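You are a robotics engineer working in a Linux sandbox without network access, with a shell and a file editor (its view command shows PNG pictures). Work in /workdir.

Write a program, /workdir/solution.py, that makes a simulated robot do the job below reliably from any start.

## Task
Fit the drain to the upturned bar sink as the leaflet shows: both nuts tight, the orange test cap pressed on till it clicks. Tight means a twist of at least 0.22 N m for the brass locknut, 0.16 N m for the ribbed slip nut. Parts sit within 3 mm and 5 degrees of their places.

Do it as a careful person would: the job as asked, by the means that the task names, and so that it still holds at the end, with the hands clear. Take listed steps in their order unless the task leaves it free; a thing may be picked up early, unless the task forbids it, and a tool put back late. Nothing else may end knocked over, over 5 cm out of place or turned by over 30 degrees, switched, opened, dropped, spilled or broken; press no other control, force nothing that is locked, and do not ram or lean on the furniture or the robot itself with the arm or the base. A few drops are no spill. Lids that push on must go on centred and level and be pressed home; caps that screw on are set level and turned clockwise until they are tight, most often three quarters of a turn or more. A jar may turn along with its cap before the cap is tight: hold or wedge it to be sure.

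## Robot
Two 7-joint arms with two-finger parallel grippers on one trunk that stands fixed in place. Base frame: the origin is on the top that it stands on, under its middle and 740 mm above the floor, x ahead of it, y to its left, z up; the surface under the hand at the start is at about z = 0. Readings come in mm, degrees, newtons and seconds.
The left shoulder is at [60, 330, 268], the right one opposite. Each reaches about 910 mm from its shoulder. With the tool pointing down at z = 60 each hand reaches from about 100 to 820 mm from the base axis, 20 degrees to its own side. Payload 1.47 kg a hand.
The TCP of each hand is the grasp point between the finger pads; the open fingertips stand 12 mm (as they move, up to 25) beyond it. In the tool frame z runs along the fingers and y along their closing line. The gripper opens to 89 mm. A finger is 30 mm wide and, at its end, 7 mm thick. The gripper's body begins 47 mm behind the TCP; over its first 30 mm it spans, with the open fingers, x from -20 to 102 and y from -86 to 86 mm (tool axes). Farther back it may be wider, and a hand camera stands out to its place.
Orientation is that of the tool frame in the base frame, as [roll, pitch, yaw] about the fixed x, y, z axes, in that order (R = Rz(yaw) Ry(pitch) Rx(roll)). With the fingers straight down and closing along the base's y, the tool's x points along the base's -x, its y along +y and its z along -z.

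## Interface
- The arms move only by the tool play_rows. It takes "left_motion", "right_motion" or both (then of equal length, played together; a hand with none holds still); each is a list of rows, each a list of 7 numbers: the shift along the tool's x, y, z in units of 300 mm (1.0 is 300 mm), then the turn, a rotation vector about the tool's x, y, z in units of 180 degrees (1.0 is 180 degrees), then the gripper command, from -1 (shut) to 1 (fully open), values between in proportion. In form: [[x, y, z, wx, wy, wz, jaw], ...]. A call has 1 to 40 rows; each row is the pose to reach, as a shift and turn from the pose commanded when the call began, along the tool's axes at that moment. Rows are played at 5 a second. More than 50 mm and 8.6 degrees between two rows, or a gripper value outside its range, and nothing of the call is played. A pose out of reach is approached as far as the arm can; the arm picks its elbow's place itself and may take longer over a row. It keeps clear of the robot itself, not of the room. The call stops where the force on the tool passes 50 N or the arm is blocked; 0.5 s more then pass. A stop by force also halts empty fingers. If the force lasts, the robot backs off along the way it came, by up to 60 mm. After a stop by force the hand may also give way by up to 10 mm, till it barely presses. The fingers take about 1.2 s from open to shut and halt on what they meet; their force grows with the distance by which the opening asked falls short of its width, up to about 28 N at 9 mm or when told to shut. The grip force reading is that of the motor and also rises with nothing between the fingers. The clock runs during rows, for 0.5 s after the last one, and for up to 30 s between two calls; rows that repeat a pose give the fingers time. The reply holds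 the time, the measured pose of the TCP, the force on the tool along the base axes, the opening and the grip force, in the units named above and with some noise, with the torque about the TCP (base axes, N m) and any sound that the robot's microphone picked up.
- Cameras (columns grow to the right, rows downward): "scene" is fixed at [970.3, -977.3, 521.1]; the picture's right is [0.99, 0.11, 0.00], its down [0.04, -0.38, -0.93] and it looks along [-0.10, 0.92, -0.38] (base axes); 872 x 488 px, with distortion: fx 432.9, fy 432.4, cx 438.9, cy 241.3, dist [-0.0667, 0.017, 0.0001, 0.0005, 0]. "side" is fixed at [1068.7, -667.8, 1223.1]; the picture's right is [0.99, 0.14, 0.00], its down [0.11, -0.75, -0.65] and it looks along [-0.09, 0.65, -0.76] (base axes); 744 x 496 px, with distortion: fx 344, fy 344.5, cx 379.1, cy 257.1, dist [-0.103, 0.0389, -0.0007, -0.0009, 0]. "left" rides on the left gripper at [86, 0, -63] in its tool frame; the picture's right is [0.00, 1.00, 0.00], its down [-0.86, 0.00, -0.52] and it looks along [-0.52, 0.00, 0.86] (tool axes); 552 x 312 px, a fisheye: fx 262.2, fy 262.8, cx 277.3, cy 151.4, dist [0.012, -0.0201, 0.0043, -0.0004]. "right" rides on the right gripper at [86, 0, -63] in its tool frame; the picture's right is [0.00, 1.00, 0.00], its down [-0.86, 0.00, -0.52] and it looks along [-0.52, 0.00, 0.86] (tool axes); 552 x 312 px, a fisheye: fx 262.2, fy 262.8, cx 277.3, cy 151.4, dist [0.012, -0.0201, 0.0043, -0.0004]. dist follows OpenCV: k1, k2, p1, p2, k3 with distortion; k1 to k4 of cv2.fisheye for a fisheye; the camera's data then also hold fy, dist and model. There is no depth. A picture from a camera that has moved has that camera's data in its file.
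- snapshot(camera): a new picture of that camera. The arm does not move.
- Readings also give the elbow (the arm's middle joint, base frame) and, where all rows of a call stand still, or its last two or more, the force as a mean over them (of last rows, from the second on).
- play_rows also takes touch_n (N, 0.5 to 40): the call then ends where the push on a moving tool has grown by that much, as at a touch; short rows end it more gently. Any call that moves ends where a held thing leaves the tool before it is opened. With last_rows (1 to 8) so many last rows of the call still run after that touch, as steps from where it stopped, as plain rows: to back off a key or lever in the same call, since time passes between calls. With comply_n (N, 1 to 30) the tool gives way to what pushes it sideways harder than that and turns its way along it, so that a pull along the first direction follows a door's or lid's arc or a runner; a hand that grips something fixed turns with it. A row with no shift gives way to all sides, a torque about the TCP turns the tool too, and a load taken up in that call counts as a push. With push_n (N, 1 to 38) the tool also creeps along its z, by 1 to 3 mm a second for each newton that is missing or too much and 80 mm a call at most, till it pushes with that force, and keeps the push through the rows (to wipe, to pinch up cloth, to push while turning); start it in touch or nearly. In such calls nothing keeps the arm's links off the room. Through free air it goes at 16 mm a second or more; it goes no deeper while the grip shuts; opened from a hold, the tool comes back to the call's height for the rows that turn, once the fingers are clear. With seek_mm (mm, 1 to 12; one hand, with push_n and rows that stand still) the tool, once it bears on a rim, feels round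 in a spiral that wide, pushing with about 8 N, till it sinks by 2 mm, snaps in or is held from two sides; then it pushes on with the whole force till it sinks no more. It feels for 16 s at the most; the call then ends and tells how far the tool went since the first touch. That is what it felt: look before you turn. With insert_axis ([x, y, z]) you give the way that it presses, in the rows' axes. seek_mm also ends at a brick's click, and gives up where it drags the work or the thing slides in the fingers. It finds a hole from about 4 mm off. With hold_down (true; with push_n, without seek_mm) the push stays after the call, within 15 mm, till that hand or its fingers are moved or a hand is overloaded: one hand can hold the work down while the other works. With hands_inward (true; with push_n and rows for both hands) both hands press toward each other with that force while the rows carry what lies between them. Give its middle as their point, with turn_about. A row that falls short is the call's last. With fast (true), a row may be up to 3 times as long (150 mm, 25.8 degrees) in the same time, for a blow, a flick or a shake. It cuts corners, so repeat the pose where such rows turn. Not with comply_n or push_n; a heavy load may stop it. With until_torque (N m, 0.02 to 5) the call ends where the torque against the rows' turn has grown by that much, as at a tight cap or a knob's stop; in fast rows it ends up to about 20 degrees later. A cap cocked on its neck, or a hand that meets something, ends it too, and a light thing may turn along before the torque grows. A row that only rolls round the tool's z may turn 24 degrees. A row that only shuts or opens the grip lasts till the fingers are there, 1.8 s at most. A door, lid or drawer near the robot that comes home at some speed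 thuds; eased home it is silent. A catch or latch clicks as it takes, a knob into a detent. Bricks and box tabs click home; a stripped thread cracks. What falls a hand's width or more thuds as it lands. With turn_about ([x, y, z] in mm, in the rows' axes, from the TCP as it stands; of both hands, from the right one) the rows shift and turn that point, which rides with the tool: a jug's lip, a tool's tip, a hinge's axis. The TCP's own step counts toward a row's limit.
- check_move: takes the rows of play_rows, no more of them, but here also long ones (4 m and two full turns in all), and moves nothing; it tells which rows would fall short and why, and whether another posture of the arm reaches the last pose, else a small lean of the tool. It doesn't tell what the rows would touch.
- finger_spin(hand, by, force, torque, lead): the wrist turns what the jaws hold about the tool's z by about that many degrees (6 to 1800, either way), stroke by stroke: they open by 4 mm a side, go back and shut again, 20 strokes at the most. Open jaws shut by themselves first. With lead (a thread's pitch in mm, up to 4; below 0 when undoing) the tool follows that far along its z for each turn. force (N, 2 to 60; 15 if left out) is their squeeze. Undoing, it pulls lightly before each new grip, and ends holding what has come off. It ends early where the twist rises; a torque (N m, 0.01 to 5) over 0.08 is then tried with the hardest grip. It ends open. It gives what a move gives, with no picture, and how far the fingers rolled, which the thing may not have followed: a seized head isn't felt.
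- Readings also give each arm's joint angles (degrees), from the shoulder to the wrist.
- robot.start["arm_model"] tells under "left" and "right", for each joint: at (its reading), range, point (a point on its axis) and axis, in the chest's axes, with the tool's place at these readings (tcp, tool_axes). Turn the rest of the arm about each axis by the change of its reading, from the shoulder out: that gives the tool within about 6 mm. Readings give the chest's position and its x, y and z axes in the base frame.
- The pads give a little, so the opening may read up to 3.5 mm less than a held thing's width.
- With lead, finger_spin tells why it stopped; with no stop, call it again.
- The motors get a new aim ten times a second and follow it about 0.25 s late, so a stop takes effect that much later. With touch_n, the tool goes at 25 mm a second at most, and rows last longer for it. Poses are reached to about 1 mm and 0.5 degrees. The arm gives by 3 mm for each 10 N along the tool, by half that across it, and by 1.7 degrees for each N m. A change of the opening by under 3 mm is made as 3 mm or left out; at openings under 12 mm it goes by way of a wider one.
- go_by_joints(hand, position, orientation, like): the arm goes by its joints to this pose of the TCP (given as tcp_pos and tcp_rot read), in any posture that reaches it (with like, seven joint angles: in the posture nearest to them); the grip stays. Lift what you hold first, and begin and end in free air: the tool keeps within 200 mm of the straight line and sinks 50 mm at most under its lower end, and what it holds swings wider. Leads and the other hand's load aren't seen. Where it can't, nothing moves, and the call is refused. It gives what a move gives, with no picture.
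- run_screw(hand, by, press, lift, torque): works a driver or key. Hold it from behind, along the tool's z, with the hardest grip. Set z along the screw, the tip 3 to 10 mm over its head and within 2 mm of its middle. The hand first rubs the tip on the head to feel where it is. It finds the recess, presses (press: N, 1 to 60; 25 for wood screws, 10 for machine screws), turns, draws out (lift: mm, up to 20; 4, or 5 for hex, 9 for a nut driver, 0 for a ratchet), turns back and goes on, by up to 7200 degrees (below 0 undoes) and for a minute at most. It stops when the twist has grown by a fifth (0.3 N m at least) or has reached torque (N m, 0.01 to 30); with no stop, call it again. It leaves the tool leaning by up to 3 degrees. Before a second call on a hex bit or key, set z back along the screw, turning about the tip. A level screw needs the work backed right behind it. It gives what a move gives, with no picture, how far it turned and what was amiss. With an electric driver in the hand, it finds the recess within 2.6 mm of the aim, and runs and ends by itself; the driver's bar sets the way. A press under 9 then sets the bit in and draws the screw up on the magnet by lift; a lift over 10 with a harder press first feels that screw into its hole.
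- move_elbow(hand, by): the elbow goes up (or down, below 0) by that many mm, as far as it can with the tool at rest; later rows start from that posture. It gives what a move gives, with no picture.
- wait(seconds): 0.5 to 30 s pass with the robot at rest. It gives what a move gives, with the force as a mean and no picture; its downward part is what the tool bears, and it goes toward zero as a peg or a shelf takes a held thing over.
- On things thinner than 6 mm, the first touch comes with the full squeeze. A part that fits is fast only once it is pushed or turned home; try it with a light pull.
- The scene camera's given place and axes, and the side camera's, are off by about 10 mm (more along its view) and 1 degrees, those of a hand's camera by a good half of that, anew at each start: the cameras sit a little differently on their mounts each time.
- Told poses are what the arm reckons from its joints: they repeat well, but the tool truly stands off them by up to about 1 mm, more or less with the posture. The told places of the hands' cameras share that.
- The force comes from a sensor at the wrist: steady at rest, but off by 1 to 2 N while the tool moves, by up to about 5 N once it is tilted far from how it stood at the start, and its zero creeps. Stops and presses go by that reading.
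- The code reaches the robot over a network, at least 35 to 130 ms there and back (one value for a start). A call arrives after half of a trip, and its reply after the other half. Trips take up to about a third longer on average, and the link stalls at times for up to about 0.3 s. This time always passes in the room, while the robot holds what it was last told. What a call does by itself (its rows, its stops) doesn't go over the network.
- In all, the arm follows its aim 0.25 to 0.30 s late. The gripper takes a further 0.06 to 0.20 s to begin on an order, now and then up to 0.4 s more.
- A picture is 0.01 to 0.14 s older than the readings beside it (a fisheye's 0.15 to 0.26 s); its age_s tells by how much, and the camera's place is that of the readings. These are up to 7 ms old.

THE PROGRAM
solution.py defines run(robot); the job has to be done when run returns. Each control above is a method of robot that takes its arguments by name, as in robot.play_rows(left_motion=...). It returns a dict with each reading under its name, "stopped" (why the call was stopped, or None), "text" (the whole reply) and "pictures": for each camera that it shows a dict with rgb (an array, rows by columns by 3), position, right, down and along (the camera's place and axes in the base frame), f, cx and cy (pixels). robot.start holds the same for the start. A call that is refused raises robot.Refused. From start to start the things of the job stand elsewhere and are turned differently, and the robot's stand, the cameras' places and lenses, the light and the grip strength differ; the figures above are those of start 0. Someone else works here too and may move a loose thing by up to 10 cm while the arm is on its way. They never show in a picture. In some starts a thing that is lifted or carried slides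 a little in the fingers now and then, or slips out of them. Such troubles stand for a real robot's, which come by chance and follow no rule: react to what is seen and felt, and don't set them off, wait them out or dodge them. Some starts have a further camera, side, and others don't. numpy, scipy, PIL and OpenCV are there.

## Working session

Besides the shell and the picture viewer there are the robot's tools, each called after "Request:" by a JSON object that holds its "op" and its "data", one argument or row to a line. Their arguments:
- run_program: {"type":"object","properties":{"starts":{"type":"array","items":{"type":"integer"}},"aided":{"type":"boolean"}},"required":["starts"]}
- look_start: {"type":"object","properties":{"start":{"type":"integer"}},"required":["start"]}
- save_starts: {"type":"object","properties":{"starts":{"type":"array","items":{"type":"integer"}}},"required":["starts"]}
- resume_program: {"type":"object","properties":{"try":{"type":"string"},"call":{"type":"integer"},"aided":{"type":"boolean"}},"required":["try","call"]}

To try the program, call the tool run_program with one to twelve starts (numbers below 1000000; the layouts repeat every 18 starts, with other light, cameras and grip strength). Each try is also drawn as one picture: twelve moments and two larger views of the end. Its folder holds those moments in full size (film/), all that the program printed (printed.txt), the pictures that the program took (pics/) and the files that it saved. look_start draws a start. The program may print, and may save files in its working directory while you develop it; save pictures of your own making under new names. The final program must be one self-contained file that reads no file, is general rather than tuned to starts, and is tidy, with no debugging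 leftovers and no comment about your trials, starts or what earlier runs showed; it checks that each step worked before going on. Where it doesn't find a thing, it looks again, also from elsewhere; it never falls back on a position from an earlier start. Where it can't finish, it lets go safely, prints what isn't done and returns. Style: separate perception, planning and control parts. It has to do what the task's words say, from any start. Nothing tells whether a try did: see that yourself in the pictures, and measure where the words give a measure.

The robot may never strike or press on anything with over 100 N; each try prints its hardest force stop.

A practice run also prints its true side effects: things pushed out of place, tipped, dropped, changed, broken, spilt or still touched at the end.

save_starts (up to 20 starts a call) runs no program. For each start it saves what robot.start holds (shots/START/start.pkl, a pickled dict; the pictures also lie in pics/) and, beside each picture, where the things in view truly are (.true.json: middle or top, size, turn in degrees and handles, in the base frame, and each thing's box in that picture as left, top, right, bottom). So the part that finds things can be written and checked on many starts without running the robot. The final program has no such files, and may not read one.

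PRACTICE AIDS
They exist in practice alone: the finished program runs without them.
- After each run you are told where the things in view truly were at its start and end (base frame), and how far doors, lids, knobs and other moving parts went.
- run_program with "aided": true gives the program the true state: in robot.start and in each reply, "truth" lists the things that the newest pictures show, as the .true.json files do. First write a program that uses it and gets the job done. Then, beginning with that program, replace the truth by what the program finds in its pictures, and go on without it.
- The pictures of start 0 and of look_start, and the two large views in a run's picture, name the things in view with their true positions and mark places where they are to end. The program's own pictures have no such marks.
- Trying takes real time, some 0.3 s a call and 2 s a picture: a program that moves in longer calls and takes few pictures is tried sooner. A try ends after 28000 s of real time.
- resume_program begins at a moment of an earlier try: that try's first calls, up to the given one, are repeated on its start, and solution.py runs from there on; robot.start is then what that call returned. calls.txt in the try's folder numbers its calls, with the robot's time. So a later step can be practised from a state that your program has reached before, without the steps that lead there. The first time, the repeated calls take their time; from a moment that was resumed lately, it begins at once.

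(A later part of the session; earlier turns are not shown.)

```bash
cd /workdir && cat src/c_workplace.py src/c_x_find.py src/c_y_close.py
```

```text
def ramp(values, zero, one):
    return np.clip((values - zero) / (one - zero), 0.0, 1.0)


def wood_map(view):
    """For each pixel: how much it looks like the bench top (0 to 1), and whether it counts at all."""
    return np.dstack([ramp(view.tones[..., 1] - view.wood[1], -0.11, 0.0), view.open_pixels]).astype(np.float32)


def search_border(sheet, views, middle, spread, yaws, wooden):
    """The level pose at which the sheet's border parts wood from other things best, and how well (0 to 1)."""
    maps, best = [wood_map(view) for view in views], (-np.inf, middle, 0.0)
    for step, stride in ((20.0, 3), (5.0, 1)):
        grid = best[1] + np.array([(x, y, 0) for x in np.arange(-spread, spread + 1, step) for y in np.arange(-spread, spread + 1, step)])
        pairs = sheet.points[::stride] + vec(-1, 1)[:, None, None] * (0.7 * step + 4) * sheet.outward[::stride]
        best = (-np.inf,)
        for yaw in yaws:
            contrast, count = np.zeros(len(grid)), np.full(len(grid), 0.4 * pairs.shape[1])
            for view, likeness in zip(views, maps):
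                values = sample(likeness, view.project(grid[:, None, None] + pairs @ turn(UP, yaw).T))
                counts = values[..., 1].min(axis=1)
                contrast += np.sum((values[:, 0, :, 0] - values[:, 1, :, 0]) * counts, axis=1)
                count += counts.sum(axis=1)
            scores = (1 if wooden else -1) * contrast / count
            best = max(best, (scores.max(), grid[np.argmax(scores)], yaw), key=lambda found: found[0])
        spread, yaws = 30.0, best[2] + (yaws[1] - yaws[0]) * np.arange(-1, 1.1, 0.25)
    return Pose(best[1], turn(UP, best[2])), best[0]


LEVEL_SLACK = (10, 10, 0.01, 0.01, 0.01, 2)


def find_leaflet(views):
    pose, score = search_border(LEAFLET, views, vec(280, 100, 0), 320, np.arange(-70, 71, 6.0), wooden=False)
    return fit(LEAFLET, pose, views, LEVEL_SLACK), score


def find_bench(views, leaflet):
    """The bench's front left corner; the leaflet stands on it and faces about the same way.

    The floor and the cupboards beside it may be of wood too, so its two ends are found by their edges alone.
    """
    middle, yaw = leaflet.place(vec(520, 620, 0)), bearing(leaflet.axes[:, 0])
    rough = search_border(BENCH, views, middle, 260, yaw + np.arange(-16, 17, 2.0), wooden=True)[0]
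    rough = fit(BENCH, rough, views, LEVEL_SLACK)
    shifted = [Pose(rough.place(vec(0, y, 0)), rough.axes) for y in range(-400, 401, 4)]
    return fit(BENCH, max(shifted, key=lambda pose: agreement(BENCH, pose, views)), views, LEVEL_SLACK)


def find_sink(views, middle):
    pose, score = search_border(SINK_RIM, views, at_height(middle, 0), 260, np.arange(0, 90, 7.5), wooden=False)
    return fit(SINK_RIM, pose, views, LEVEL_SLACK).raised(SPIGOT_TOP), score


def find_board(views, middle, cell_size=2.5, reach=330):
    """The board with the two pegs, by the faint lines that its four sides draw on the wood; and how well (0 to 1)."""
    steps = np.arange(-reach, reach, cell_size)
    grid = np.dstack([*np.meshgrid(middle[0] + steps, middle[1] + steps), np.full((len(steps),) * 2, BOARD_TOP)])
    slopes, seen = [], []
    for view in views:
        light = cv2.GaussianBlur(sample(view.tones, view.project(grid))[..., 2], (0, 0), 0.8)
        slopes.append(np.dstack(np.gradient(light)[::-1]))
        seen.append(sample(view.open_pixels.astype(np.float32), view.project(grid)) > 0.5)
    best = (-1.0,)
    for yaw in range(0, 180, 3):
        axes, score = turn(UP, yaw), 1.0
        for across in (0, 1):
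            contrast = np.square(np.array(slopes) @ axes[:2, across])
            lines = np.sum(seen * contrast / (contrast + 0.02 ** 2), axis=0) / np.maximum(np.sum(seen, axis=0), 1)
            for side in (-1, 1):
                kernel = np.zeros((111, 111), np.float32)
                points = BOARD.points[BOARD.outward[:, across] * side > 0.5] @ axes.T / cell_size + 55.5
                kernel[points[:, 1].astype(int), points[:, 0].astype(int)] = 1 / len(points)
                score = score * np.maximum(cv2.filter2D(lines, -1, kernel, borderType=cv2.BORDER_CONSTANT), 0.0) ** 0.25
        where = np.unravel_index(np.argmax(score), score.shape)
        best = max(best, (score[where], Pose(at_height(grid[where], 0), axes)), key=lambda found: found[0])
    return fit(BOARD, best[1], views, LEVEL_SLACK, reaches=(2, 1.5)), best[0]


def calibrate(views, sink):
    """The correction of a hand camera's mount, and the sink's place, from views of the bare spigot; the views take it over."""
    def borne_out(mount, pose):
        return agreement(SPIGOT, pose, [view.remount(mount) for view in views])

    best = max((calibrate_from(vec(0, 0, depth, 0, 0, 0), views, sink) for depth in (0, -14, 14)), key=lambda found: borne_out(*found))
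    borne_out(*best)
    return best


def calibrate_from(mount, views, sink):
    views = [view.remount(mount) for view in views]
    alone = [fit(SPIGOT, slide_onto(SPIGOT, sink, view, 22), [view], (5, 5, 3, 0.01, 0.01, 0.01)) for view in views]
    pixels = [view.project(pose.centre) for view, pose in zip(views, alone)]

    def misses(values):
        centre = at_height(values[6:], SPIGOT_TOP)
        seen = [view.remount(values[:6]).project(centre) - pixel for view, pixel in zip(views, pixels)]
        return np.concatenate([*seen, 0.3 * values[:6] / MOUNT_SLACK])

    values = least_squares(misses, np.concatenate([mount, sink.centre[:2]]), loss="soft_l1").x
    misses(values)
    mount, sink = values[:6], Pose(at_height(values[6:], SPIGOT_TOP), sink.axes)
    for _ in range(3):
        sink = fit(SPIGOT, sink, views, (5, 5, 0.01, 0.01, 0.01, 0.01), mount=mount)
    return mount, sink


COLOURS = {
    "black": lambda red, yellow, light: ramp(light, -0.35, -0.75) * ramp(np.maximum(red, yellow), 0.18, 0.06),
    "red": lambda red, yellow, light: ramp(red - yellow, 0.08, 0.22) * ramp(yellow, 0.22, 0.08) * ramp(red, 0.05, 0.15),
    "orange": lambda red, yellow, light: ramp(red, 0.15, 0.28) * ramp(yellow, -0.06, 0.06) * ramp(red - 0.6 * yellow, -0.02, 0.08),
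    "brass": lambda red, yellow, light: ramp(yellow - red, 0.08, 0.2) * ramp(yellow, 0.02, 0.1),
    "white": lambda red, yellow, light: ramp(red + yellow, -0.07, -0.18) * ramp(light, -1.1, -0.6),
    "pale": lambda red, yellow, light: ramp(red + yellow, 0.02, -0.06) * ramp(light, -1.1, -0.6)}


@dataclass
class Sighting:
    pose: Pose
    score: float  # colour contrast plus agreement of the edges, each 0 to 1


def colour_map(view, colour, wood):
    return COLOURS[colour](*np.moveaxis(view.tones - wood, 2, 0)).astype(np.float32)


def steel_map(view, part):
    """For each pixel: how much it has the part's colour and stands out from the smooth steel round it."""
    size = part.shape.radius * view.focal[0] / max(view.frame.centre[2] - BOWL_TOP, 90)
    steel = cv2.medianBlur(view.image.astype(np.uint8), 2 * int(1.8 * size) + 1)
    change = np.log((cv2.GaussianBlur(view.image, (0, 0), 0.6) + 8) / (steel + 8.0))
    if part.colour == "white":
        return colour_map(view, "pale", view.wood) * ramp(change[..., 2], 0.04, 0.14).astype(np.float32)
    return colour_map(view, part.colour, view.wood) * ramp(np.abs(change).max(axis=2), 0.04, 0.12).astype(np.float32)


def local_wood(view, bench_mask):
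    """For each pixel, the tones of the bare wood around it."""
    change = view.tones - view.wood
    weight = bench_mask * np.exp(-np.sum((change / vec(0.12, 0.1, 0.6)) ** 2, axis=2, dtype=np.float32))
    total = cv2.blur(np.dstack([change * weight[..., None], weight]).astype(np.float32), (71, 71))
    return view.wood + total[..., :3] / (total[..., 3:] + 0.03)


def evidence(shape, pose, view, colours, shifts, others=()):
    """For each shift in the picture: the colour contrast of the shape with its surroundings, and its outline."""
    outline = Outline(shape, pose, view, others)
    surface = pose.place(shape.surface(pose.local(view.frame.centre)))
    seen = unobstructed(surface, view, others)
    if np.sum(seen) < max(6, 0.3 * len(seen)) or np.sum(outline.outer) < 10:
        return np.zeros(len(shifts)), None
    margin = 1.5 + 1.5 * view.focal[0] / np.linalg.norm(pose.centre - view.frame.centre)
    beyond = (outline.pixels + margin * outline.normals)[outline.outer]
    inside, outside = (sample(colours, pixels[:, None] + shifts).mean(axis=0) for pixels in (view.project(surface[seen]), beyond))
    return inside - outside, outline


def judge(shape, pose, view, colours, others=()):
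    contrast, outline = evidence(shape, pose, view, colours, np.zeros((1, 2)), others)
    return Sighting(pose, contrast[0] + outline.agreement() if outline else 0.0)


def best_move(shape, pose, view, colours, moves, others=()):
    """The best of the poses that the moves lead to."""
    shifts = view.project(pose.centre + moves) - view.project(pose.centre)
    contrast, outline = evidence(shape, pose, view, colours, shifts, others)
    scores = contrast + outline.support(shifts) if outline else contrast
    return Sighting(Pose(pose.centre + moves[np.argmax(scores)], pose.axes), scores.max())


def disc(radius, step):
    grid = step * np.arange(-int(radius / step), int(radius / step) + 1)
    return np.array([(x, y, 0) for x in grid for y in grid if np.hypot(x, y) <= radius])


def resting_axes(part, any_way):
    """Ways in which a part may lie; with `any_way`, also those that only a fall would leave it in."""
    tilts = [(0, 1)] + ([(92, 24)] if part is TAILPIECE else [] if part in RINGS else [(20, 6)])
    if any_way and part is not TAILPIECE:
        tilts += [(20, 6), (45, 10)] if part in RINGS else [(45, 10)] if part is WASHER else [(180, 1), (90, 12)]
    spins = (0, 15, 30) if part.shape.flats else (0,)
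    return [turn(heading(360 * i / count), tilt) @ turn(UP, spin) for tilt, count in tilts for i in range(count) for spin in spins]


def colour_spots(part, view, colours, level, count=4):
    """Pixels at the middles of the patches that have the part's colour and about its size."""
    size = part.shape.radius * view.focal[0] / (view.frame.centre[2] - level)
    blurred = cv2.GaussianBlur(colours, (0, 0), 0.7 * size)
    rows, columns = np.nonzero((blurred == ndimage.maximum_filter(blurred, int(2 * size) + 1)) & (blurred > 0.04))
    return np.column_stack([columns, rows])[np.argsort(-blurred[rows, columns])[:count]].astype(float)


def sight_at(part, view, colours, pixel, levels, any_way=False):
    """The part's likeliest pose near a pixel, resting on one of the levels."""
    shape, found = part.shape, []
    for level, axes in itertools.product(levels, resting_axes(part, any_way)):
        centre = view.ground(pixel, level - shape.lowest(Pose(np.zeros(3), axes)))
        step = max(np.linalg.norm(centre - view.frame.centre) / view.focal[0], 1.5)
        edge_on = abs(unit(centre - view.frame.centre) @ axes[:, 2]) < 0.4  # it would then match any straight line
        if not edge_on or axes[2, 2] > 0.99 or part is TAILPIECE:
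            found.append(best_move(shape, Pose(centre, axes), view, colours, disc(shape.radius + 4, step)))
    found = sorted(found, key=lambda sighting: -sighting.score)[:4]
    tilt = 2 if part in RINGS and not any_way else 8
    poses = [sighting.pose for sighting in found] + ([found[0].pose.reversed()] if 60 < found[0].pose.tilt < 120 else [])
    fitted = [fit(shape, pose, [view], (6, 6, 3, tilt, tilt, 10), reaches=(3, 2, 2, 1.5)) for pose in poses]
    return max((judge(shape, pose, view, colours) for pose in fitted), key=lambda sighting: sighting.score)


def sight_loose(part, view, cell, any_way=False):
    """Sightings of a part that lies on the bench."""
    ground = view.ground(view.coarse_pixels(), 10.0)
    local = cell.bench.local(ground)
    bare = np.all((local[..., :2] < 0) & (local[..., :2] > -vec(BENCH_DEPTH, BENCH_WIDTH)), axis=-1)
    for block in cell.screens():
        bare &= ~block.hides(ground, view.frame.centre)
    bare = view.full_size(bare) & view.open_pixels
    colours = colour_map(view, part.colour, local_wood(view, bare)) * bare
    levels = ((RAIL_TOP, 4.0) if any_way else (RAIL_TOP,)) if part in RINGS else (4.0,)
    return [sight_at(part, view, colours, pixel, levels, any_way) for pixel in colour_spots(part, view, colours, 0.0)]


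def sight_on_sink(part, view, cell):
    """Sightings of a part that has fallen on the top of the bowl or on the rim round it. Steel glints, so they count for less."""
    colours, found = steel_map(view, part) * view.open_pixels, []
    for level, half in ((BOWL_TOP, BOWL_HALF), (2.0, RIM_HALF + 10)):
        ground = view.ground(view.coarse_pixels(), level + 5)
        inside = np.all(np.abs(cell.sink.local(ground)[..., :2]) < half, axis=-1)
        inside &= ~(SPIGOT.bounds(cell.sink) if level == BOWL_TOP else cell.bowl(-8)).hides(ground, view.frame.centre)
        spots = colour_spots(part, view, colours * view.full_size(inside), level, count=7)
        found += [sight_at(part, view, colours, pixel, (level,), any_way=True) for pixel in spots]
    return [Sighting(seen.pose, seen.score - 0.1) for seen in found if gap_xy(seen.pose.centre, cell.sink.centre) > 12]


def rail_bearing(view, ring):
    """The way the rails run under a ring: that of the stripes seen through its hole."""
    points = ring.centre + disc(19.0, 0.7)
    points = points[view.shows(points)]
    light = sample(view.tones, view.project(points))[:, 2]

    def striping(angle):
        bins = np.round((points - ring.centre) @ heading(angle + 90) + 20).astype(int)
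        return np.sum(np.bincount(bins, light - light.mean()) ** 2 / np.maximum(np.bincount(bins), 1))

    return max(range(180), key=striping)


def likeness(shape, pose, view, colours, others=()):
    """A sighting scored by how much of the shape shows its colour, plus the agreement of its edges."""
    surface = pose.place(shape.surface(pose.local(view.frame.centre)))
    surface = surface[unobstructed(surface, view, others)]
    outline = Outline(shape, pose, view, others)
    if len(surface) < 3 or len(outline.points) < 9:
        return Sighting(pose, 0.0)
    return Sighting(pose, float(sample(colours, view.project(surface)).mean()) + outline.agreement())


def best_fit(part, view, starts, slack, axes=np.eye(3), others=()):
    """The best fit from several starts, each a pose and a handicap for how unlikely it is."""
    colours = colour_map(view, part.colour, view.wood)

    def fitted(start, reaches):
        pose = fit(part.shape, start[0], [view], slack, others, axes, reaches=reaches)
        sighting = likeness(part.shape, pose, view, colours, others)
        return sighting.score - start[1], sighting, start

    rough = sorted((fitted(start, (4, 2.5)) for start in starts[1:]), key=lambda found: -found[0])
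    starts = starts[:1] + [start for _, _, start in rough[:4]]
    return max((fitted(start, (4, 3, 2, 1.5, 1.5)) for start in starts), key=lambda found: found[0])[1]


def sight_held(part, view, held):
    """The part between the fingers. It may have slid along the pads or swung, and a ring may droop."""
    pose, closing = held.carried_by(view.tool), view.tool.axes[:, 1]
    sideways = unit(np.cross(UP, closing))
    axes = np.column_stack([sideways, closing, np.cross(sideways, closing)])
    slides = [(x, z, 0, 0) for x in (0, -2, 2, -4, 4, -7, 7, -11, 11) for z in (0, -3, 3, -6, 6, 10)]
    slides += [(x, z, 0, angle) for x, z in ((0, 0), (0, 5), (-9, 4), (9, 4)) for angle in (-20, -10, 10, 20)]
    slides += [(x, 6, droop, angle) for x in (0, -10, 10) for droop in (-12, 12) for angle in (0, -15, 15) if part.offset]
    starts = [(pose.nudged(vec(x, 0, z, droop, angle, 0), axes), min(0.04 * abs(x), 0.2) + 0.008 * abs(z) + 0.005 * np.hypot(droop, angle))
              for x, z, droop, angle in slides]
    return best_fit(part, view, starts, (1.5 if part is TAILPIECE else 0.3, 0.7, 1.5, 1.0 if part.offset else 0.3, 3, 0.3), axes)


def sight_stack(view, cell, others=()):
    """The sink's place from the spigot and all that is on it, and how well the picture bears it out."""
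    stack = Assembly([(shape, pose.within(cell.sink)) for shape, pose in cell.stack()])
    starts = [cell.sink, slide_onto(stack, cell.sink, view, 12, others)]
    poses = [fit(stack, pose, [view], (3, 3, 0.01, 0.01, 0.01, 0.01), others, reaches=(3, 2, 1.5)) for pose in starts]
    outlines = [Outline(stack, pose, view, others) for pose in poses]
    found = [Sighting(pose, outline.agreement() if len(outline.points) > 30 else 0.0) for pose, outline in zip(poses, outlines)]
    return found[0] if found[0].score > found[1].score - 0.03 else found[1]


def sight_on_stack(part, view, cell, expected):
    """The part on the spigot: where it is expected, or hung up higher, level or aslant."""
    others = [(shape, pose) for shape, pose in cell.stack() if shape is not part.shape]
    play, handicap = (0.2, 0.2) if part is SLIP_NUT else (0.6, 0.08)
    to_top = SPIGOT_TOP - expected.centre[2]
    slants = ((0, 9.5, 18), (5, to_top - 9, 36), (7, to_top - 3, 20), (8, to_top + 2, 0)) if part in RINGS else ((0, 4, 13),)
    hung = [expected.raised(height) for height in (4, 8, 14, -5, -9)]
    hung += [expected.nudged(np.concatenate([off * heading(angle - 90) + rise * UP, tilt * heading(angle)]))
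             for off, rise, tilt in slants for angle in range(0, 360, 30)]
    starts = [(expected, 0.0)] + [(pose, handicap) for pose in hung]
    return best_fit(part, view, starts, (play, play, 1.5, 1.5, 1.5, 5), others=others)


def rest_on(shape, pose, level, views, tilt_slack):
    """The best fit among the poses that rest on a level."""
    for reaches in ((3, 2), (2, 1.5)):
        ray = pose.centre - views[-1].frame.centre
        pose = Pose(pose.centre - (shape.lowest(pose) - level) * ray / ray[2], pose.axes)
        pose = fit(shape, pose, views, (3, 3, 0.1, tilt_slack, tilt_slack, 5), reaches=reaches)
    return pose


def refine(part, pose, views, cell):
    """The pose of a loose part from close views. It most likely lies flat on one of the levels, or else leans on one."""
    shape = part.shape
    free = fit(shape, pose, views, (5, 5, 3, 5, 5, 10))
    flat, beyond = part.flattened(free), cell.beyond_board(free.centre)
    found, starts = [(free, 0.1)], [(flat, 0.05, 0.0), (free, 2.0, 0.05)]
    overhangs = 3 < np.linalg.norm(beyond) < shape.radius
    if overhangs:
        starts.append((Pose(flat.centre, turn(heading(bearing(beyond) + 90), 14) @ flat.axes), 2.0, 0.03))
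    for start, tilt_slack, handicap in starts:
        levels = [level for level in LEVELS if abs(level - shape.lowest(start)) < 10]
        found += [(rest_on(shape, start, level, views, tilt_slack), handicap + 0.1 * (overhangs and level == BOARD_TOP)) for level in levels]
    scores = [agreement(shape, at, views) - handicap - 0.2 * ramp(shape.depth_in(at, cell.tops()), 1.5, 5.0) for at, handicap in found]
    return found[np.argmax(scores)][0]


def either_way_up(part, pose, view):
    """The pose of a cup, turned over if the view asks for that: at its open end it is darker inside the rim than on it."""
    shape, eye = part.shape, pose.local(view.frame.centre)
    end, rim = shape.high if eye[2] > 0 else shape.low, shape.profile[:2, 0].mean()
    if abs(unit(eye - end * UP)[2]) < 0.3:
        return pose
    circles = [pose.place(shape.ring(radius, end, np.radians(np.arange(0, 360, 10)))[0]) for radius in (rim - 5.5, rim)]
    inside, on_rim = (np.median(sample(view.tones, view.project(circle))[:, 2]) for circle in circles)
    return pose if (inside < on_rim - 0.17) == (eye[2] < 0) else pose.turned_over()


def sight_again(part, view, expected, cell):
    """A loose part in a close view, looked for near where it is expected."""
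    on_steel = cell.rim(300).distance(expected.centre) < 10
    colours = steel_map(view, part) if on_steel else colour_map(view, part.colour, view.wood)
    step = np.linalg.norm(expected.centre - view.frame.centre) / view.focal[0] * 1.5
    guesses = [expected, expected.reversed()] if 60 < expected.tilt < 120 else [expected]
    guesses += [best_move(part.shape, pose, view, colours, disc(24, step)).pose for pose in guesses]
    levels = [level for level in LEVELS if abs(level - part.shape.lowest(expected)) < 14]
    if levels:
        any_way = (expected.tilt > 40 or part in cell.let_go) and part is not TAILPIECE
        guesses.append(sight_at(part, view, colours, view.project(guesses[-1].centre), levels, any_way).pose)
    either_way = part in CUPS and (part in cell.let_go or expected.tilt > 40)
    guesses += [pose.turned_over() for pose in guesses if either_way]
    found = [judge(part.shape, refine(part, pose, [view], cell), view, colours) for pose in guesses]
    best = max(found, key=lambda sighting: sighting.score)
    return Sighting(either_way_up(part, best.pose, view), best.score) if either_way else best
```

```bash
cd /workdir && cat dev/mk.sh && cat src/d_kin.py src/e_plan.py
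```

```text
#!/bin/bash
cat src/[a-y]_*.py "$@" > solution.py
# Capsules round the right arm's links at zero joint angles: link, two ends (from the shoulder), radius.
LINK_CAPSULES = [
    (0, (0, 30, 0), (0, 85, 0), 48), (1, (0, 85, 0), (0, 85, 85), 47), (1, (0, 85, 85), (0, 0, 110), 48),
    (1, (0, 0, 110), (0, 0, 200), 46), (2, (0, 0, 200), (52, 0, 293), 46), (2, (5, 45, 282), (5, 45, 288), 51),
    (2, (52, 0, 293), (52, -75, 293), 45),
    (3, (52, -75, 293), (-15, -75, 360), 43), (3, (-15, -75, 360), (-25, 0, 385), 43),
    (3, (-25, 0, 385), (-25, 0, 476), 42), (4, (-25, 0, 476), (-25, -55, 570), 41),
    (4, (-25, -55, 570), (-25, -55, 635), 41), (5, (-25, 0, 635), (-101, 0, 635), 41),
    (5, (-101, 0, 635), (-101, 0, 732), 41)]
# Capsules round the hand in the tool frame: body, knuckles, camera, its bracket, the box opposite.
HAND_CAPSULES = [
    ((0, 0, -150), (0, 0, -88), 42), ((0, -68, -62), (0, 68, -62), 19), ((88, -12, -66), (88, 12, -66), 20),
    ((40, 0, -100), (85, 0, -75), 15), ((-45, 0, -105), (-45, 0, -85), 22)]
# Capsules round the open fingers and what they may hold; these count only on the way through free air.
FINGER_CAPSULES = [((0, -55, -45), (0, -48, 8), 16), ((0, 55, -45), (0, 48, 8), 16), ((0, 0, 10), (0, 0, 30), 32)]
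JOINT_MARGIN = 9.0
JOINT_SWEEP = vec(1, 1, 0.8, 0.8, 0.4, 0.4, 0.2)


def balls_along(a, b, radius):
    return np.linspace(a, b, int(np.linalg.norm(np.subtract(b, a)) / (0.7 * radius)) + 2)


class Kinematics:
    """One arm's chain of joints and the spheres that enclose it; postures are rows of seven angles."""

    def __init__(self, start, hand):
        model = start["arm_model"][hand]
        origin, chest = np.array(start["chest position"], float), np.array(start["chest axes"], float).T
        self.points = np.array(model["point"], float) @ chest.T + origin
        self.axes = unit(np.array(model["axis"], float)) @ chest.T
        self.limits = np.array(model["range"], float) + vec(JOINT_MARGIN, -JOINT_MARGIN)
        rot, shift = (a[0] for a in self.frames(-np.array([model["at"]], float)))
        self.points = np.einsum("jab,jb->ja", rot, self.points) + shift
        self.axes = np.einsum("jab,jb->ja", rot, self.axes)
        self.tcp = rot[6] @ (chest @ model["tcp"] + origin) + shift[6]
        self.tool = Rotation.from_matrix(rot[6] @ chest @ np.array(model["tool_axes"], float).T).as_matrix()
        self.shoulder = self.points[0]
        mirror = vec(1, 1 if hand == "right" else -1, 1)
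        self.capsules = [(link, self.shoulder + mirror * a, self.shoulder + mirror * b, r) for link, a, b, r in LINK_CAPSULES]
        self.capsules += [(6, self.tcp + self.tool @ a, self.tcp + self.tool @ b, r) for a, b, r in HAND_CAPSULES + FINGER_CAPSULES]
        balls = [(link, centre, r) for link, a, b, r in self.capsules for centre in balls_along(a, b, r)]
        self.ball_link, self.ball_centre, self.ball_radius = (np.array(column) for column in zip(*balls))
        self.finger_ball_count = sum(len(balls_along(*capsule)) for capsule in FINGER_CAPSULES)
        self.column = Block.capsule(at_height(self.shoulder, 0), self.shoulder, 55)

    def frames(self, postures):
        count = len(postures)
        rot, shift = np.empty((count, 7, 3, 3)), np.empty((count, 7, 3))
        r, s = np.tile(np.eye(3), (count, 1, 1)), np.zeros((count, 3))
        for j in range(7):
            k = np.cross(np.eye(3), self.axes[j])
            angle = np.radians(postures[:, j])[:, None, None]
            step = np.eye(3) + np.sin(angle) * k + (1 - np.cos(angle)) * (k @ k)
            s = s + np.einsum("nab,nb->na", r, self.points[j] - step @ self.points[j])
            r = r @ step
            rot[:, j], shift[:, j] = r, s
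        return rot, shift

    def pose(self, posture):
        rot, shift = self.frames(np.atleast_2d(posture))
        return Pose(rot[0, 6] @ self.tcp + shift[0, 6], rot[0, 6] @ self.tool)

    def step_to(self, postures, tool):
        """One least-motion step of each posture towards a tool pose, and the error (mm) before it."""
        rot, shift = self.frames(postures)
        tcp = rot[:, 6] @ self.tcp + shift[:, 6]
        error = np.hstack([(tool.centre - tcp) / 1000, np.radians(turn_between(rot[:, 6] @ self.tool, tool.axes))])
        axes = np.einsum("njab,jb->nja", rot, self.axes)
        levers = (tcp[:, None] - np.einsum("njab,jb->nja", rot, self.points) - shift) / 1000
        jacobian = np.concatenate([np.cross(axes, levers), axes], axis=2)
        gram = np.swapaxes(jacobian, 1, 2) @ jacobian + 1e-5 * np.eye(6)
        step = np.degrees((jacobian @ np.linalg.solve(gram, error[..., None]))[..., 0])
        step /= np.maximum(np.abs(step).max(axis=1, keepdims=True) / 25.0, 1.0)
        return postures + step, np.linalg.norm(error * vec(1000, 1000, 1000, 200, 200, 200), axis=1)

    def in_range(self, postures, slack=0.0):
        return np.all((postures > self.limits[:, 0] - slack) & (postures < self.limits[:, 1] + slack), axis=-1)

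    def may_reach(self, tool):
        return np.linalg.norm(tool.centre - 269 * tool.axis - self.shoulder) < 725

    def postures_for(self, tool):
        """A spread of elbow-up postures that all put the tool at this pose."""
        sign = self.axes[0, 2]
        aim = bearing(tool.centre - 269 * tool.axis - self.shoulder)
        wrist = wrap(sign * (aim - bearing(np.cross(tool.axes[:, 1], -UP))))
        seeds = np.array([(first, lean, wrap(sign * aim - first), 110, 0, 70, wrist)
                          for first in range(-165, 166, 15) for lean in (-45, -15, 15, 45)], float)
        for _ in range(14):
            seeds, error = self.step_to(seeds, tool)
        seeds = wrap(seeds)
        seeds = seeds[(error < 0.5) & self.in_range(seeds) & (seeds[:, 3] > 30) & (np.abs(seeds[:, 4]) < 120)]
        return seeds[np.unique(np.round(seeds[:, :3] / 7), axis=0, return_index=True)[1]]

    def follow(self, postures, start, end):
        """The postures (steps by starts by joints) that rows between two poses lead through, and which arrive."""
        trail, good = [], np.ones(len(postures), bool)
        for tool in poses_between(start, end, 25, 10):
            for _ in range(3):
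                postures, error = self.step_to(postures, tool)
            good &= (error < 1.0) & self.in_range(postures, 4.0)
            trail.append(postures)
        return np.array(trail), good

    def trail(self, postures, poses):
        """The same for straight moves from the first of the poses through the others, the starts included."""
        trail, good = postures[None], np.ones(len(postures), bool)
        for start, end in zip(poses, poses[1:]):
            more, arrived = self.follow(trail[-1], start, end)
            trail, good = np.concatenate([trail, more]), good & arrived
        return trail, good

    def least_gaps(self, trail, blocks):
        return self.clearance(trail.reshape(-1, 7), blocks, fingers=False).reshape(len(trail), -1).min(axis=0)

    def swings(self, posture, way, step=9.0, count=6):
        """The posture and those that the elbow swings through, one way or the other, with the tool at rest."""
        tool, postures, direction = self.pose(posture), [posture], vec(way, 0, -way, 0, 0, 0, 0)
        for _ in range(count):
            moved = postures[-1][None] + step * direction / np.abs(direction).max()
            for _ in range(4):
                moved = self.step_to(moved, tool)[0]
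            direction = moved[0] - postures[-1]
            postures.append(moved[0])
        return np.array(postures)

    def balls(self, postures):
        rot, shift = self.frames(postures)
        return np.einsum("nsab,sb->nsa", rot[:, self.ball_link], self.ball_centre) + shift[:, self.ball_link]

    def blocks(self, posture, margin=15.0):
        """This arm as obstacles for the other one."""
        rot, shift = (a[0] for a in self.frames(np.array([posture], float)))
        return [self.column] + [Block.capsule(rot[j] @ a + shift[j], rot[j] @ b + shift[j], r + margin)
                                for j, a, b, r in self.capsules]

    def gaps(self, postures, blocks, fingers=True):
        """For each posture, its gap to the arm's own base and to each of the blocks."""
        used = slice(None if fingers else -self.finger_ball_count)
        balls, radii, links = self.balls(postures)[:, used], self.ball_radius[used], self.ball_link[used]
        low, high = balls.min(axis=0), balls.max(axis=0)
        gaps = np.full((len(postures), len(blocks) + 1), 100.0)
        for i, block in enumerate(blocks):
            extent = np.abs(block.axes) @ block.half + block.radius + 100.0
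            close = np.all((block.centre + extent > low) & (block.centre - extent < high), axis=1)
            if close.any():
                gaps[:, i] = (block.distance(balls[:, close]) - radii[close]).min(axis=1)
        far, near = links >= 4, links <= 1
        squares = np.sum(balls ** 2, axis=2)
        own = np.sqrt(squares[:, far, None] + squares[:, None, near] - 2 * balls[:, far] @ np.swapaxes(balls[:, near], 1, 2))
        own = np.minimum((own - radii[near]).min(axis=2), self.column.distance(balls[:, far])) - radii[far] - 10.0
        gaps[:, -1] = own.min(axis=1)
        return np.minimum(gaps, 100.0)

    def shoulder_room(self, start, blocks):
        """A test for postures: whether the upper arm can get to them from the start without squeezing past a block."""
        def cell_of(postures):
            return tuple(np.round((postures[..., :2] + (180, 120)) / 3).astype(int).T)

        balls, radii = self.upper_arm
        free = np.min([(block.distance(balls) - radii).min(axis=1) for block in blocks], axis=0).reshape(121, 81) > 13
        nearest = ndimage.distance_transform_edt(~free, return_distances=False, return_indices=True)
        regions = ndimage.label(free)[0]
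        own = regions == regions[tuple(nearest[(slice(None), *cell_of(start))])]
        return lambda postures: own[cell_of(postures)]

    @cached_property
    def upper_arm(self):
        """Centres and radii of the upper arm's spheres, for the first two joints in steps of three degrees."""
        postures = np.array([(first, second, 0, 0, 0, 0, 0) for first in range(-180, 181, 3) for second in range(-120, 121, 3)], float)
        return self.balls(postures)[:, self.ball_link <= 1], self.ball_radius[self.ball_link <= 1]

    def clearance(self, postures, blocks, fingers=True):
        return self.gaps(postures, blocks, fingers).min(axis=1)


def poses_between(start, end, step, degrees):
    """Evenly spaced tool poses after `start` up to `end`, on a straight line."""
    change = np.concatenate([end.centre - start.centre, turn_between(start.axes, end.axes)])
    count = int(max(np.linalg.norm(change[:3]) / step, np.linalg.norm(change[3:]) / degrees)) + 1
    return [start.nudged(change * (i + 1) / count) for i in range(count)]


def joint_line(a, b):
    return a + (b - a) * np.linspace(0, 1, int(np.abs(b - a).max() / 2.5) + 2)[:, None]


def find_route(kin, start, goal, blocks, margin, tries=1500):
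    """Postures from start to goal whose joint-space segments keep the margin, or None (RRT-connect)."""
    ends = np.array([start, goal])
    allowance = np.minimum(kin.gaps(ends, blocks) - 1.0, margin)  # for each block, as near as the ends are to it

    def clear_count(line):
        away = np.abs(line[:, None] - ends).max(axis=2)
        need = np.minimum((allowance + 0.6 * np.maximum(away[..., None] - 3.0, 0.0)).min(axis=1), margin)
        bad = np.flatnonzero(np.any(kin.gaps(line, blocks) < need, axis=1))
        return bad[0] if len(bad) else len(line)

    def is_clear(a, b):
        line = joint_line(a, b)
        return clear_count(line) == len(line)

    def grow(tree, target):
        nodes = np.array([node for node, _ in tree])
        parent = int(np.argmin(((nodes - target) ** 2) @ vec(4, 4, 2, 2, 0.5, 0.5, 0.1)))
        line = joint_line(nodes[parent], target)
        count = clear_count(line)
        if count < len(line) and count < 4:
            return None
        tree.append((line[-1] if count == len(line) else line[count - 2], parent))
        return count == len(line)

    def trace(tree):
        index, nodes = len(tree) - 1, []
        while index is not None:
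            node, index = tree[index]
            nodes.append(node)
        return nodes

    if is_clear(start, goal):
        return [goal]
    random = np.random.default_rng(1)
    trees = [(start, None)], [(goal, None)]
    for attempt in range(tries):
        first, second = trees[attempt % 2], trees[1 - attempt % 2]
        seed = first[random.integers(len(first))][0] if random.random() < 0.6 else start + (goal - start) * random.random()
        target = np.clip(seed + random.normal(size=7) * vec(30, 18, 35, 20, 20, 20, 20), *kin.limits.T)
        if grow(first, target) is not None and grow(second, first[-1][0]):
            route = trace(trees[0])[::-1] + trace(trees[1])[1:]
            break
    else:
        return None
    for _ in range(120):
        if len(route) < 3:
            break
        i, j = np.sort(random.choice(len(route) - 1, 2, replace=False))
        a, b = (route[k] + (route[k + 1] - route[k]) * random.random() for k in (i, j))
        if is_clear(a, b):
            route = route[:i + 1] + [a, b] + route[j + 1:]
    short, i = [], 0
    while i < len(route) - 1:
        i = next(j for j in range(len(route) - 1, i, -1) if j == i + 1 or is_clear(route[i], route[j]))
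        short.append(route[i])
    return short


def evenly_spaced(route, count):
    lengths = np.concatenate([[0], np.cumsum(np.linalg.norm(np.diff(route, axis=0) * JOINT_SWEEP, axis=1) + 1e-6)])
    return np.column_stack([np.interp(np.linspace(0, lengths[-1], count), lengths, joint) for joint in np.transpose(route)])


def widen(kin, route, blocks, count=33, rounds=120):
    """The route, pushed away from the blocks like an elastic band."""
    route = evenly_spaced(route, count)
    smoothing = np.linalg.inv(np.eye(count - 2) * 5 - 2 * np.eye(count - 2, k=1) - 2 * np.eye(count - 2, k=-1))
    for pace in np.linspace(2.0, 0.2, rounds):
        probes = route[1:-1, None] + np.vstack([np.zeros(7), 0.3 * np.eye(7)])
        gaps = kin.gaps(probes.reshape(-1, 7), blocks).reshape(count - 2, 8, -1)
        urge = np.exp(-np.maximum(gaps[:, :1], 5.0) / 9.0)
        push = np.sum((gaps[:, 1:] - gaps[:, :1]) / 0.3 * urge, axis=2) + 0.02 * np.diff(route, 2, axis=0)
        step = smoothing @ push / JOINT_SWEEP
        route[1:-1] = np.clip(route[1:-1] + pace * step / max(np.abs(step).max(), 0.2), *kin.limits.T)
        route = evenly_spaced(route, count)
    return route


class Setback(Exception):
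    """A step did not work out; it may be tried again."""


class NoWay(Setback):
    """No safe way was found to make a move, and it was not made."""


def leaflet_face(leaflet):
    """Frame at the middle of the leaflet's top edge: y along that edge, z down the slope."""
    down = unit(vec(LEAFLET_FRONT - LEAFLET_BACK, 0, -LEAFLET_HEIGHT))
    return Pose(vec(LEAFLET_BACK, 0, LEAFLET_HEIGHT), frame_on(down)).carried_by(leaflet)


@dataclass
class Cell:
    """What has been seen of the workplace."""
    bench: Pose = None    # front left corner of the top; x points out at the front
    leaflet: Pose = None  # middle of its footprint; x points the way it faces
    sink: Pose = None     # middle of the spigot's top
    board: Pose = None    # middle of the footprint of the board with the two pegs
    loose: dict = field(default_factory=dict)
    fitted: dict = field(default_factory=dict)
    let_go: set = field(default_factory=set)  # parts that have left a hand, and so may lie any way up
    unhooked: bool = False
    rail_passed: bool = False

    def stack(self):
        """The spigot and what is on it, as (shape, pose), lowest first."""
        return [(SPIGOT, self.sink)] + [(part.shape, pose) for part, pose in self.fitted.items()]

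    def stack_top(self):
        return max(pose.centre[2] + shape.high for shape, pose in self.stack())

    def centre_on_stack(self, part, height):
        yaw = bearing(self.fitted.get(part, self.sink).axes[:, 0])
        self.fitted[part] = Pose(at_height(self.sink.centre, height), turn(UP, yaw))

    def is_on_stack(self, part):
        return part in self.fitted or (part in self.loose and gap_xy(self.loose[part].centre, self.sink.centre) < 30)

    def rests_well(self, part):
        """Whether the part lies level round the spigot, no higher than it does when let go there."""
        pose = self.fitted[part]
        return part.seat - 4.5 < pose.centre[2] < part.rest + 2.8 and pose.tilt < 6 and gap_xy(pose.centre, self.sink.centre) < 3

    def lies_on_top(self, part):
        """Whether a ring has not got round the spigot but lies on its top."""
        pose = self.fitted[part]
        return pose.centre[2] + part.shape.radius * np.hypot(*pose.axis[:2]) > SPIGOT_TOP and gap_xy(pose.centre, self.sink.centre) > 3

    def is_seated(self, part):
        return self.rests_well(part) and self.fitted[part].centre[2] < part.seat + 2.8

    def rail(self, rise=0.0):
        """The rod that stands out from the stud behind the bench; with `rise`, also the air above it."""
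        return Block(self.bench.place(vec(-700, -330, 458 + rise / 2)), vec(0, 190, rise / 2), self.bench.axes, 10.0)

    def room_blocks(self):
        blocks = [Block.capsule((-30, 0, 80), (-175, 0, 700), 32)]
        if self.bench is not None:
            stud = Block(self.bench.place(vec(-690, 342, 500)), vec(50, 490, 1000), self.bench.axes)
            lamp = Block(self.bench.place(vec(-1085, -328, 400)), vec(90, 120, 400), self.bench.axes)
            blocks += [self.rail(300.0 * self.rail_passed), stud, lamp]
        return blocks

    def leaflet_blocks(self):
        if self.leaflet is None:
            return [Block(vec(200, 15, 0), vec(100, 285, LEAFLET_HEIGHT + 5))]
        face, length = leaflet_face(self.leaflet), np.hypot(LEAFLET_FRONT - LEAFLET_BACK, LEAFLET_HEIGHT)
        return [Block(face.place(vec(0, 0, length / 2)), vec(3, LEAFLET_HALF, length / 2), face.axes),
                Block(face.centre, vec(0, LEAFLET_HALF, 0), face.axes, 15.0),
                Block(self.leaflet.place(vec(-35, 0, 50)), vec(60, LEAFLET_HALF, 50), self.leaflet.axes)]

    def bowl(self, margin=0.0):
        half = vec(BOWL_HALF - 20, BOWL_HALF - 20, BOWL_TOP - 20)
        return Block(at_height(self.sink.centre, 0), half, self.sink.axes, 20.0 + margin)

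    def screens(self):
        """The big things that hide the bench top."""
        return [self.rim(10), self.bowl(), *self.leaflet_blocks()]

    def solid_blocks(self, leaflet=True):
        """What the arms keep off at all times. The hand works close to bench and bowl, so these are drawn small."""
        work = [] if self.sink is None else [Block(vec(0, 0, -20), vec(2000, 2000, 10)), self.bowl(-10)]
        return self.room_blocks() + work + (self.leaflet_blocks() if leaflet else [])

    def part_blocks(self, but=None):
        pegs = [] if self.board is None else [Block(self.board.place(peg), PEG_HALF, cylinder=True) for peg in PEGS]
        return pegs + [part.shape.bounds(pose) for part, pose in self.loose.items() if part != but]

    def board_blocks(self):
        return [] if self.board is None else [Block(self.board.centre, BOARD_HALF, self.board.axes)]

    def beyond_board(self, point):
        """The level step from the nearest point of the board to this one."""
        if self.board is None:
            return np.zeros(3)
        local = self.board.local(at_height(point, 0))
        return self.board.axes @ (local - np.clip(local, -BOARD_HALF, BOARD_HALF))

    def tops(self):
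        """The bench and the board on it, which loose parts lie on."""
        return [Block(vec(0, 0, -50), vec(2000, 2000, 50)), *self.board_blocks()]

    def rim(self, height):
        return Block(at_height(self.sink.centre, 0), vec(RIM_HALF, RIM_HALF, height), self.sink.axes)

    def is_free(self, points, margin):
        """Whether the points lie on the bare bench top, this far from its edges and from all that stands on it."""
        local = self.bench.local(points)[..., :2]
        on_bench = np.all((local < -2 * margin) & (local > 2 * margin - vec(BENCH_DEPTH, BENCH_WIDTH)))
        blocks = [self.rim(BOWL_TOP), *self.board_blocks(), *self.part_blocks(), *self.leaflet_blocks()]
        return on_bench and all(block.distance(points).min() > margin for block in blocks)

    def move_sink(self, pose):
        self.fitted = {part: at.within(self.sink).carried_by(pose) for part, at in self.fitted.items()}
        self.sink = pose

    def air_blocks(self):
        """What is kept clear of on the way from one place to another."""
        if self.sink is None:
            return [Block(np.zeros(3), vec(2000, 2000, 150))]
        column = Block.capsule(at_height(self.sink.centre, 0), at_height(self.sink.centre, self.stack_top() - 20), 30)
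        return [Block(np.zeros(3), vec(2000, 2000, 45)), self.bowl(15), column] + self.part_blocks()


def hand_gap(tool, opening, blocks):
    """Smallest gap between the hand, with the fingers this far open, and the blocks."""
    centres, radii = finger_balls(opening)
    for a, b, radius in HAND_CAPSULES:
        balls = balls_along(a, b, radius)
        centres, radii = np.vstack([centres, balls]), np.append(radii, [radius] * len(balls))
    return min((block.distance(tool.place(centres)) - radii).min() for block in blocks)


@dataclass
class Option:
    """One way to do a step: the first pose is reached through free air, the others by straight moves."""
    cost: float
    poses: list
    scope: float = 0.0  # of a grasp: mm that the hand may stop short; of a wrench: degrees in a stroke


@dataclass
class Plan:
    cost: float
    arm: object
    posture: np.ndarray
    option: Option


def surcharged(plans, surcharge):
    """Reorders plans that come best first, by what each makes the following step cost; endless costs drop out."""
    waiting = []
    for plan in plans:
        while waiting and waiting[-1].cost <= plan.cost:
            yield waiting.pop()
        plan.cost += surcharge(plan.arm, plan.option)
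        waiting = sorted(waiting + [plan] * bool(plan.cost < np.inf), key=lambda plan: -plan.cost)
    yield from reversed(waiting)


class Planner:
    """Chooses arm, posture and route so that nothing but the fingers comes near anything."""
    SAFE_GAP, GOOD_GAP = 12.0, 40.0

    def __init__(self, cell, arms):
        self.cell, self.arms = cell, arms

    def other(self, arm):
        return next(other for other in self.arms if other is not arm)

    def blocks_for(self, arm, leaflet=True):
        other = self.other(arm)
        return self.cell.solid_blocks(leaflet) + other.kin.blocks(other.posture)

    @staticmethod
    def gaps_along(arm, postures, poses, blocks):
        """For each posture at the first pose: the arm's least gap on straight moves through the rest."""
        trail, good = arm.kin.trail(postures, poses)
        return np.where(good, arm.kin.least_gaps(trail, blocks), -100.0)

    def rate(self, arm, option, blocks, in_room):
        """The best posture for an option, as a plan, or None."""
        kin, other = arm.kin, self.other(arm)
        if not all(kin.may_reach(pose) for pose in option.poses):
            return None
        postures = kin.postures_for(option.poses[0])
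        if len(postures):
            postures = postures[(kin.clearance(postures, blocks) > self.SAFE_GAP) & in_room(postures)]
        if not len(postures):
            return None
        trail, good = kin.trail(postures, option.poses)
        gaps = kin.least_gaps(trail, blocks)
        good &= gaps > self.SAFE_GAP
        if not good.any():
            return None
        postures, trail, gaps = postures[good], trail[:, good], gaps[good]
        ways = np.linspace(arm.posture, postures, 10)[1:-1]
        way_gaps = kin.clearance(ways.reshape(-1, 7), blocks).reshape(len(ways), -1).min(axis=0)
        costs = (option.cost + 0.6 * np.maximum(self.GOOD_GAP - gaps, 0) + np.clip(15 - way_gaps, 0, 30)
                 + 1.2 * np.maximum(self.GOOD_GAP - kin.least_gaps(trail, self.cell.room_blocks()), 0)
                 + np.clip(30 - kin.least_gaps(trail, other.kin.blocks(other.posture)[:11]), 0, 60)
                 + 0.1 * np.maximum(50 - postures[:, 3], 0) + 0.03 * np.abs(postures[:, 4])
                 + np.abs(postures - arm.posture) @ vec(0.03, 0.03, 0.02, 0.0, 0.02, 0.0, 0.01)
                 + 0.15 * np.maximum(np.abs(postures - arm.posture)[:, :3] - 100, 0).sum(axis=1))
        return Plan(costs.min(), arm, postures[np.argmin(costs)], option)

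    def elbow_swing(self, arm, poses):
        """Postures that take the elbow away, with the tool at rest, where straight moves would bring it near the rod."""
        kin, rod, blocks, poses = arm.kin, [self.cell.rail()], self.blocks_for(arm), [arm.tool, *poses]
        now = self.gaps_along(arm, arm.posture[None], poses, rod)[0]
        if now > self.SAFE_GAP + 4 or now == -100.0:
            return []
        best, least = (now + 4, []), min(self.SAFE_GAP, self.gaps_along(arm, arm.posture[None], poses, blocks)[0] - 1)
        for way in (-1, 1):
            swing = kin.swings(arm.posture, way)
            free = np.logical_and.accumulate((kin.clearance(swing, blocks, fingers=False) > least) & kin.in_range(swing, 4.0))
            free &= self.gaps_along(arm, swing, poses, blocks) > least
            gains = np.where(free, np.minimum(self.gaps_along(arm, swing, poses, rod), 32) - np.arange(len(swing)), -100.0)
            best = max(best, (gains.max(), swing[1:np.argmax(gains) + 1]), key=lambda found: found[0])
        return best[1]

    def plans(self, options, arms, leaflet=True, keep_off=()):
        """Yields workable plans, the best first. An arm that is in the way is expected to make room."""
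        blocks, found = self.cell.solid_blocks(leaflet) + list(keep_off), []
        fixed = self.cell.room_blocks() + self.cell.leaflet_blocks()
        rooms = [arm.kin.shoulder_room(arm.posture, fixed) for arm in arms]
        for option in sorted(options, key=lambda option: option.cost):
            while found and found[-1].cost < option.cost + 3.0:
                yield found.pop()
            rated = [self.rate(arm, option, blocks + [self.other(arm).kin.column], room) for arm, room in zip(arms, rooms)]
            found = sorted(found + [plan for plan in rated if plan], key=lambda plan: -plan.cost)
        yield from reversed(found)

    def least_cost(self, options, arms):
        return next((plan.cost for plan in self.plans(options, arms)), np.inf)

    def route(self, arm, posture):
        blocks = self.blocks_for(arm) + self.cell.air_blocks()
        for margin, tries in ((30, 150), (20, 400), (12, 800), (7, 1500)):
            route = find_route(arm.kin, arm.posture, posture, blocks, margin, tries)
            if route:
                return route
        raise NoWay("no route was found")
```

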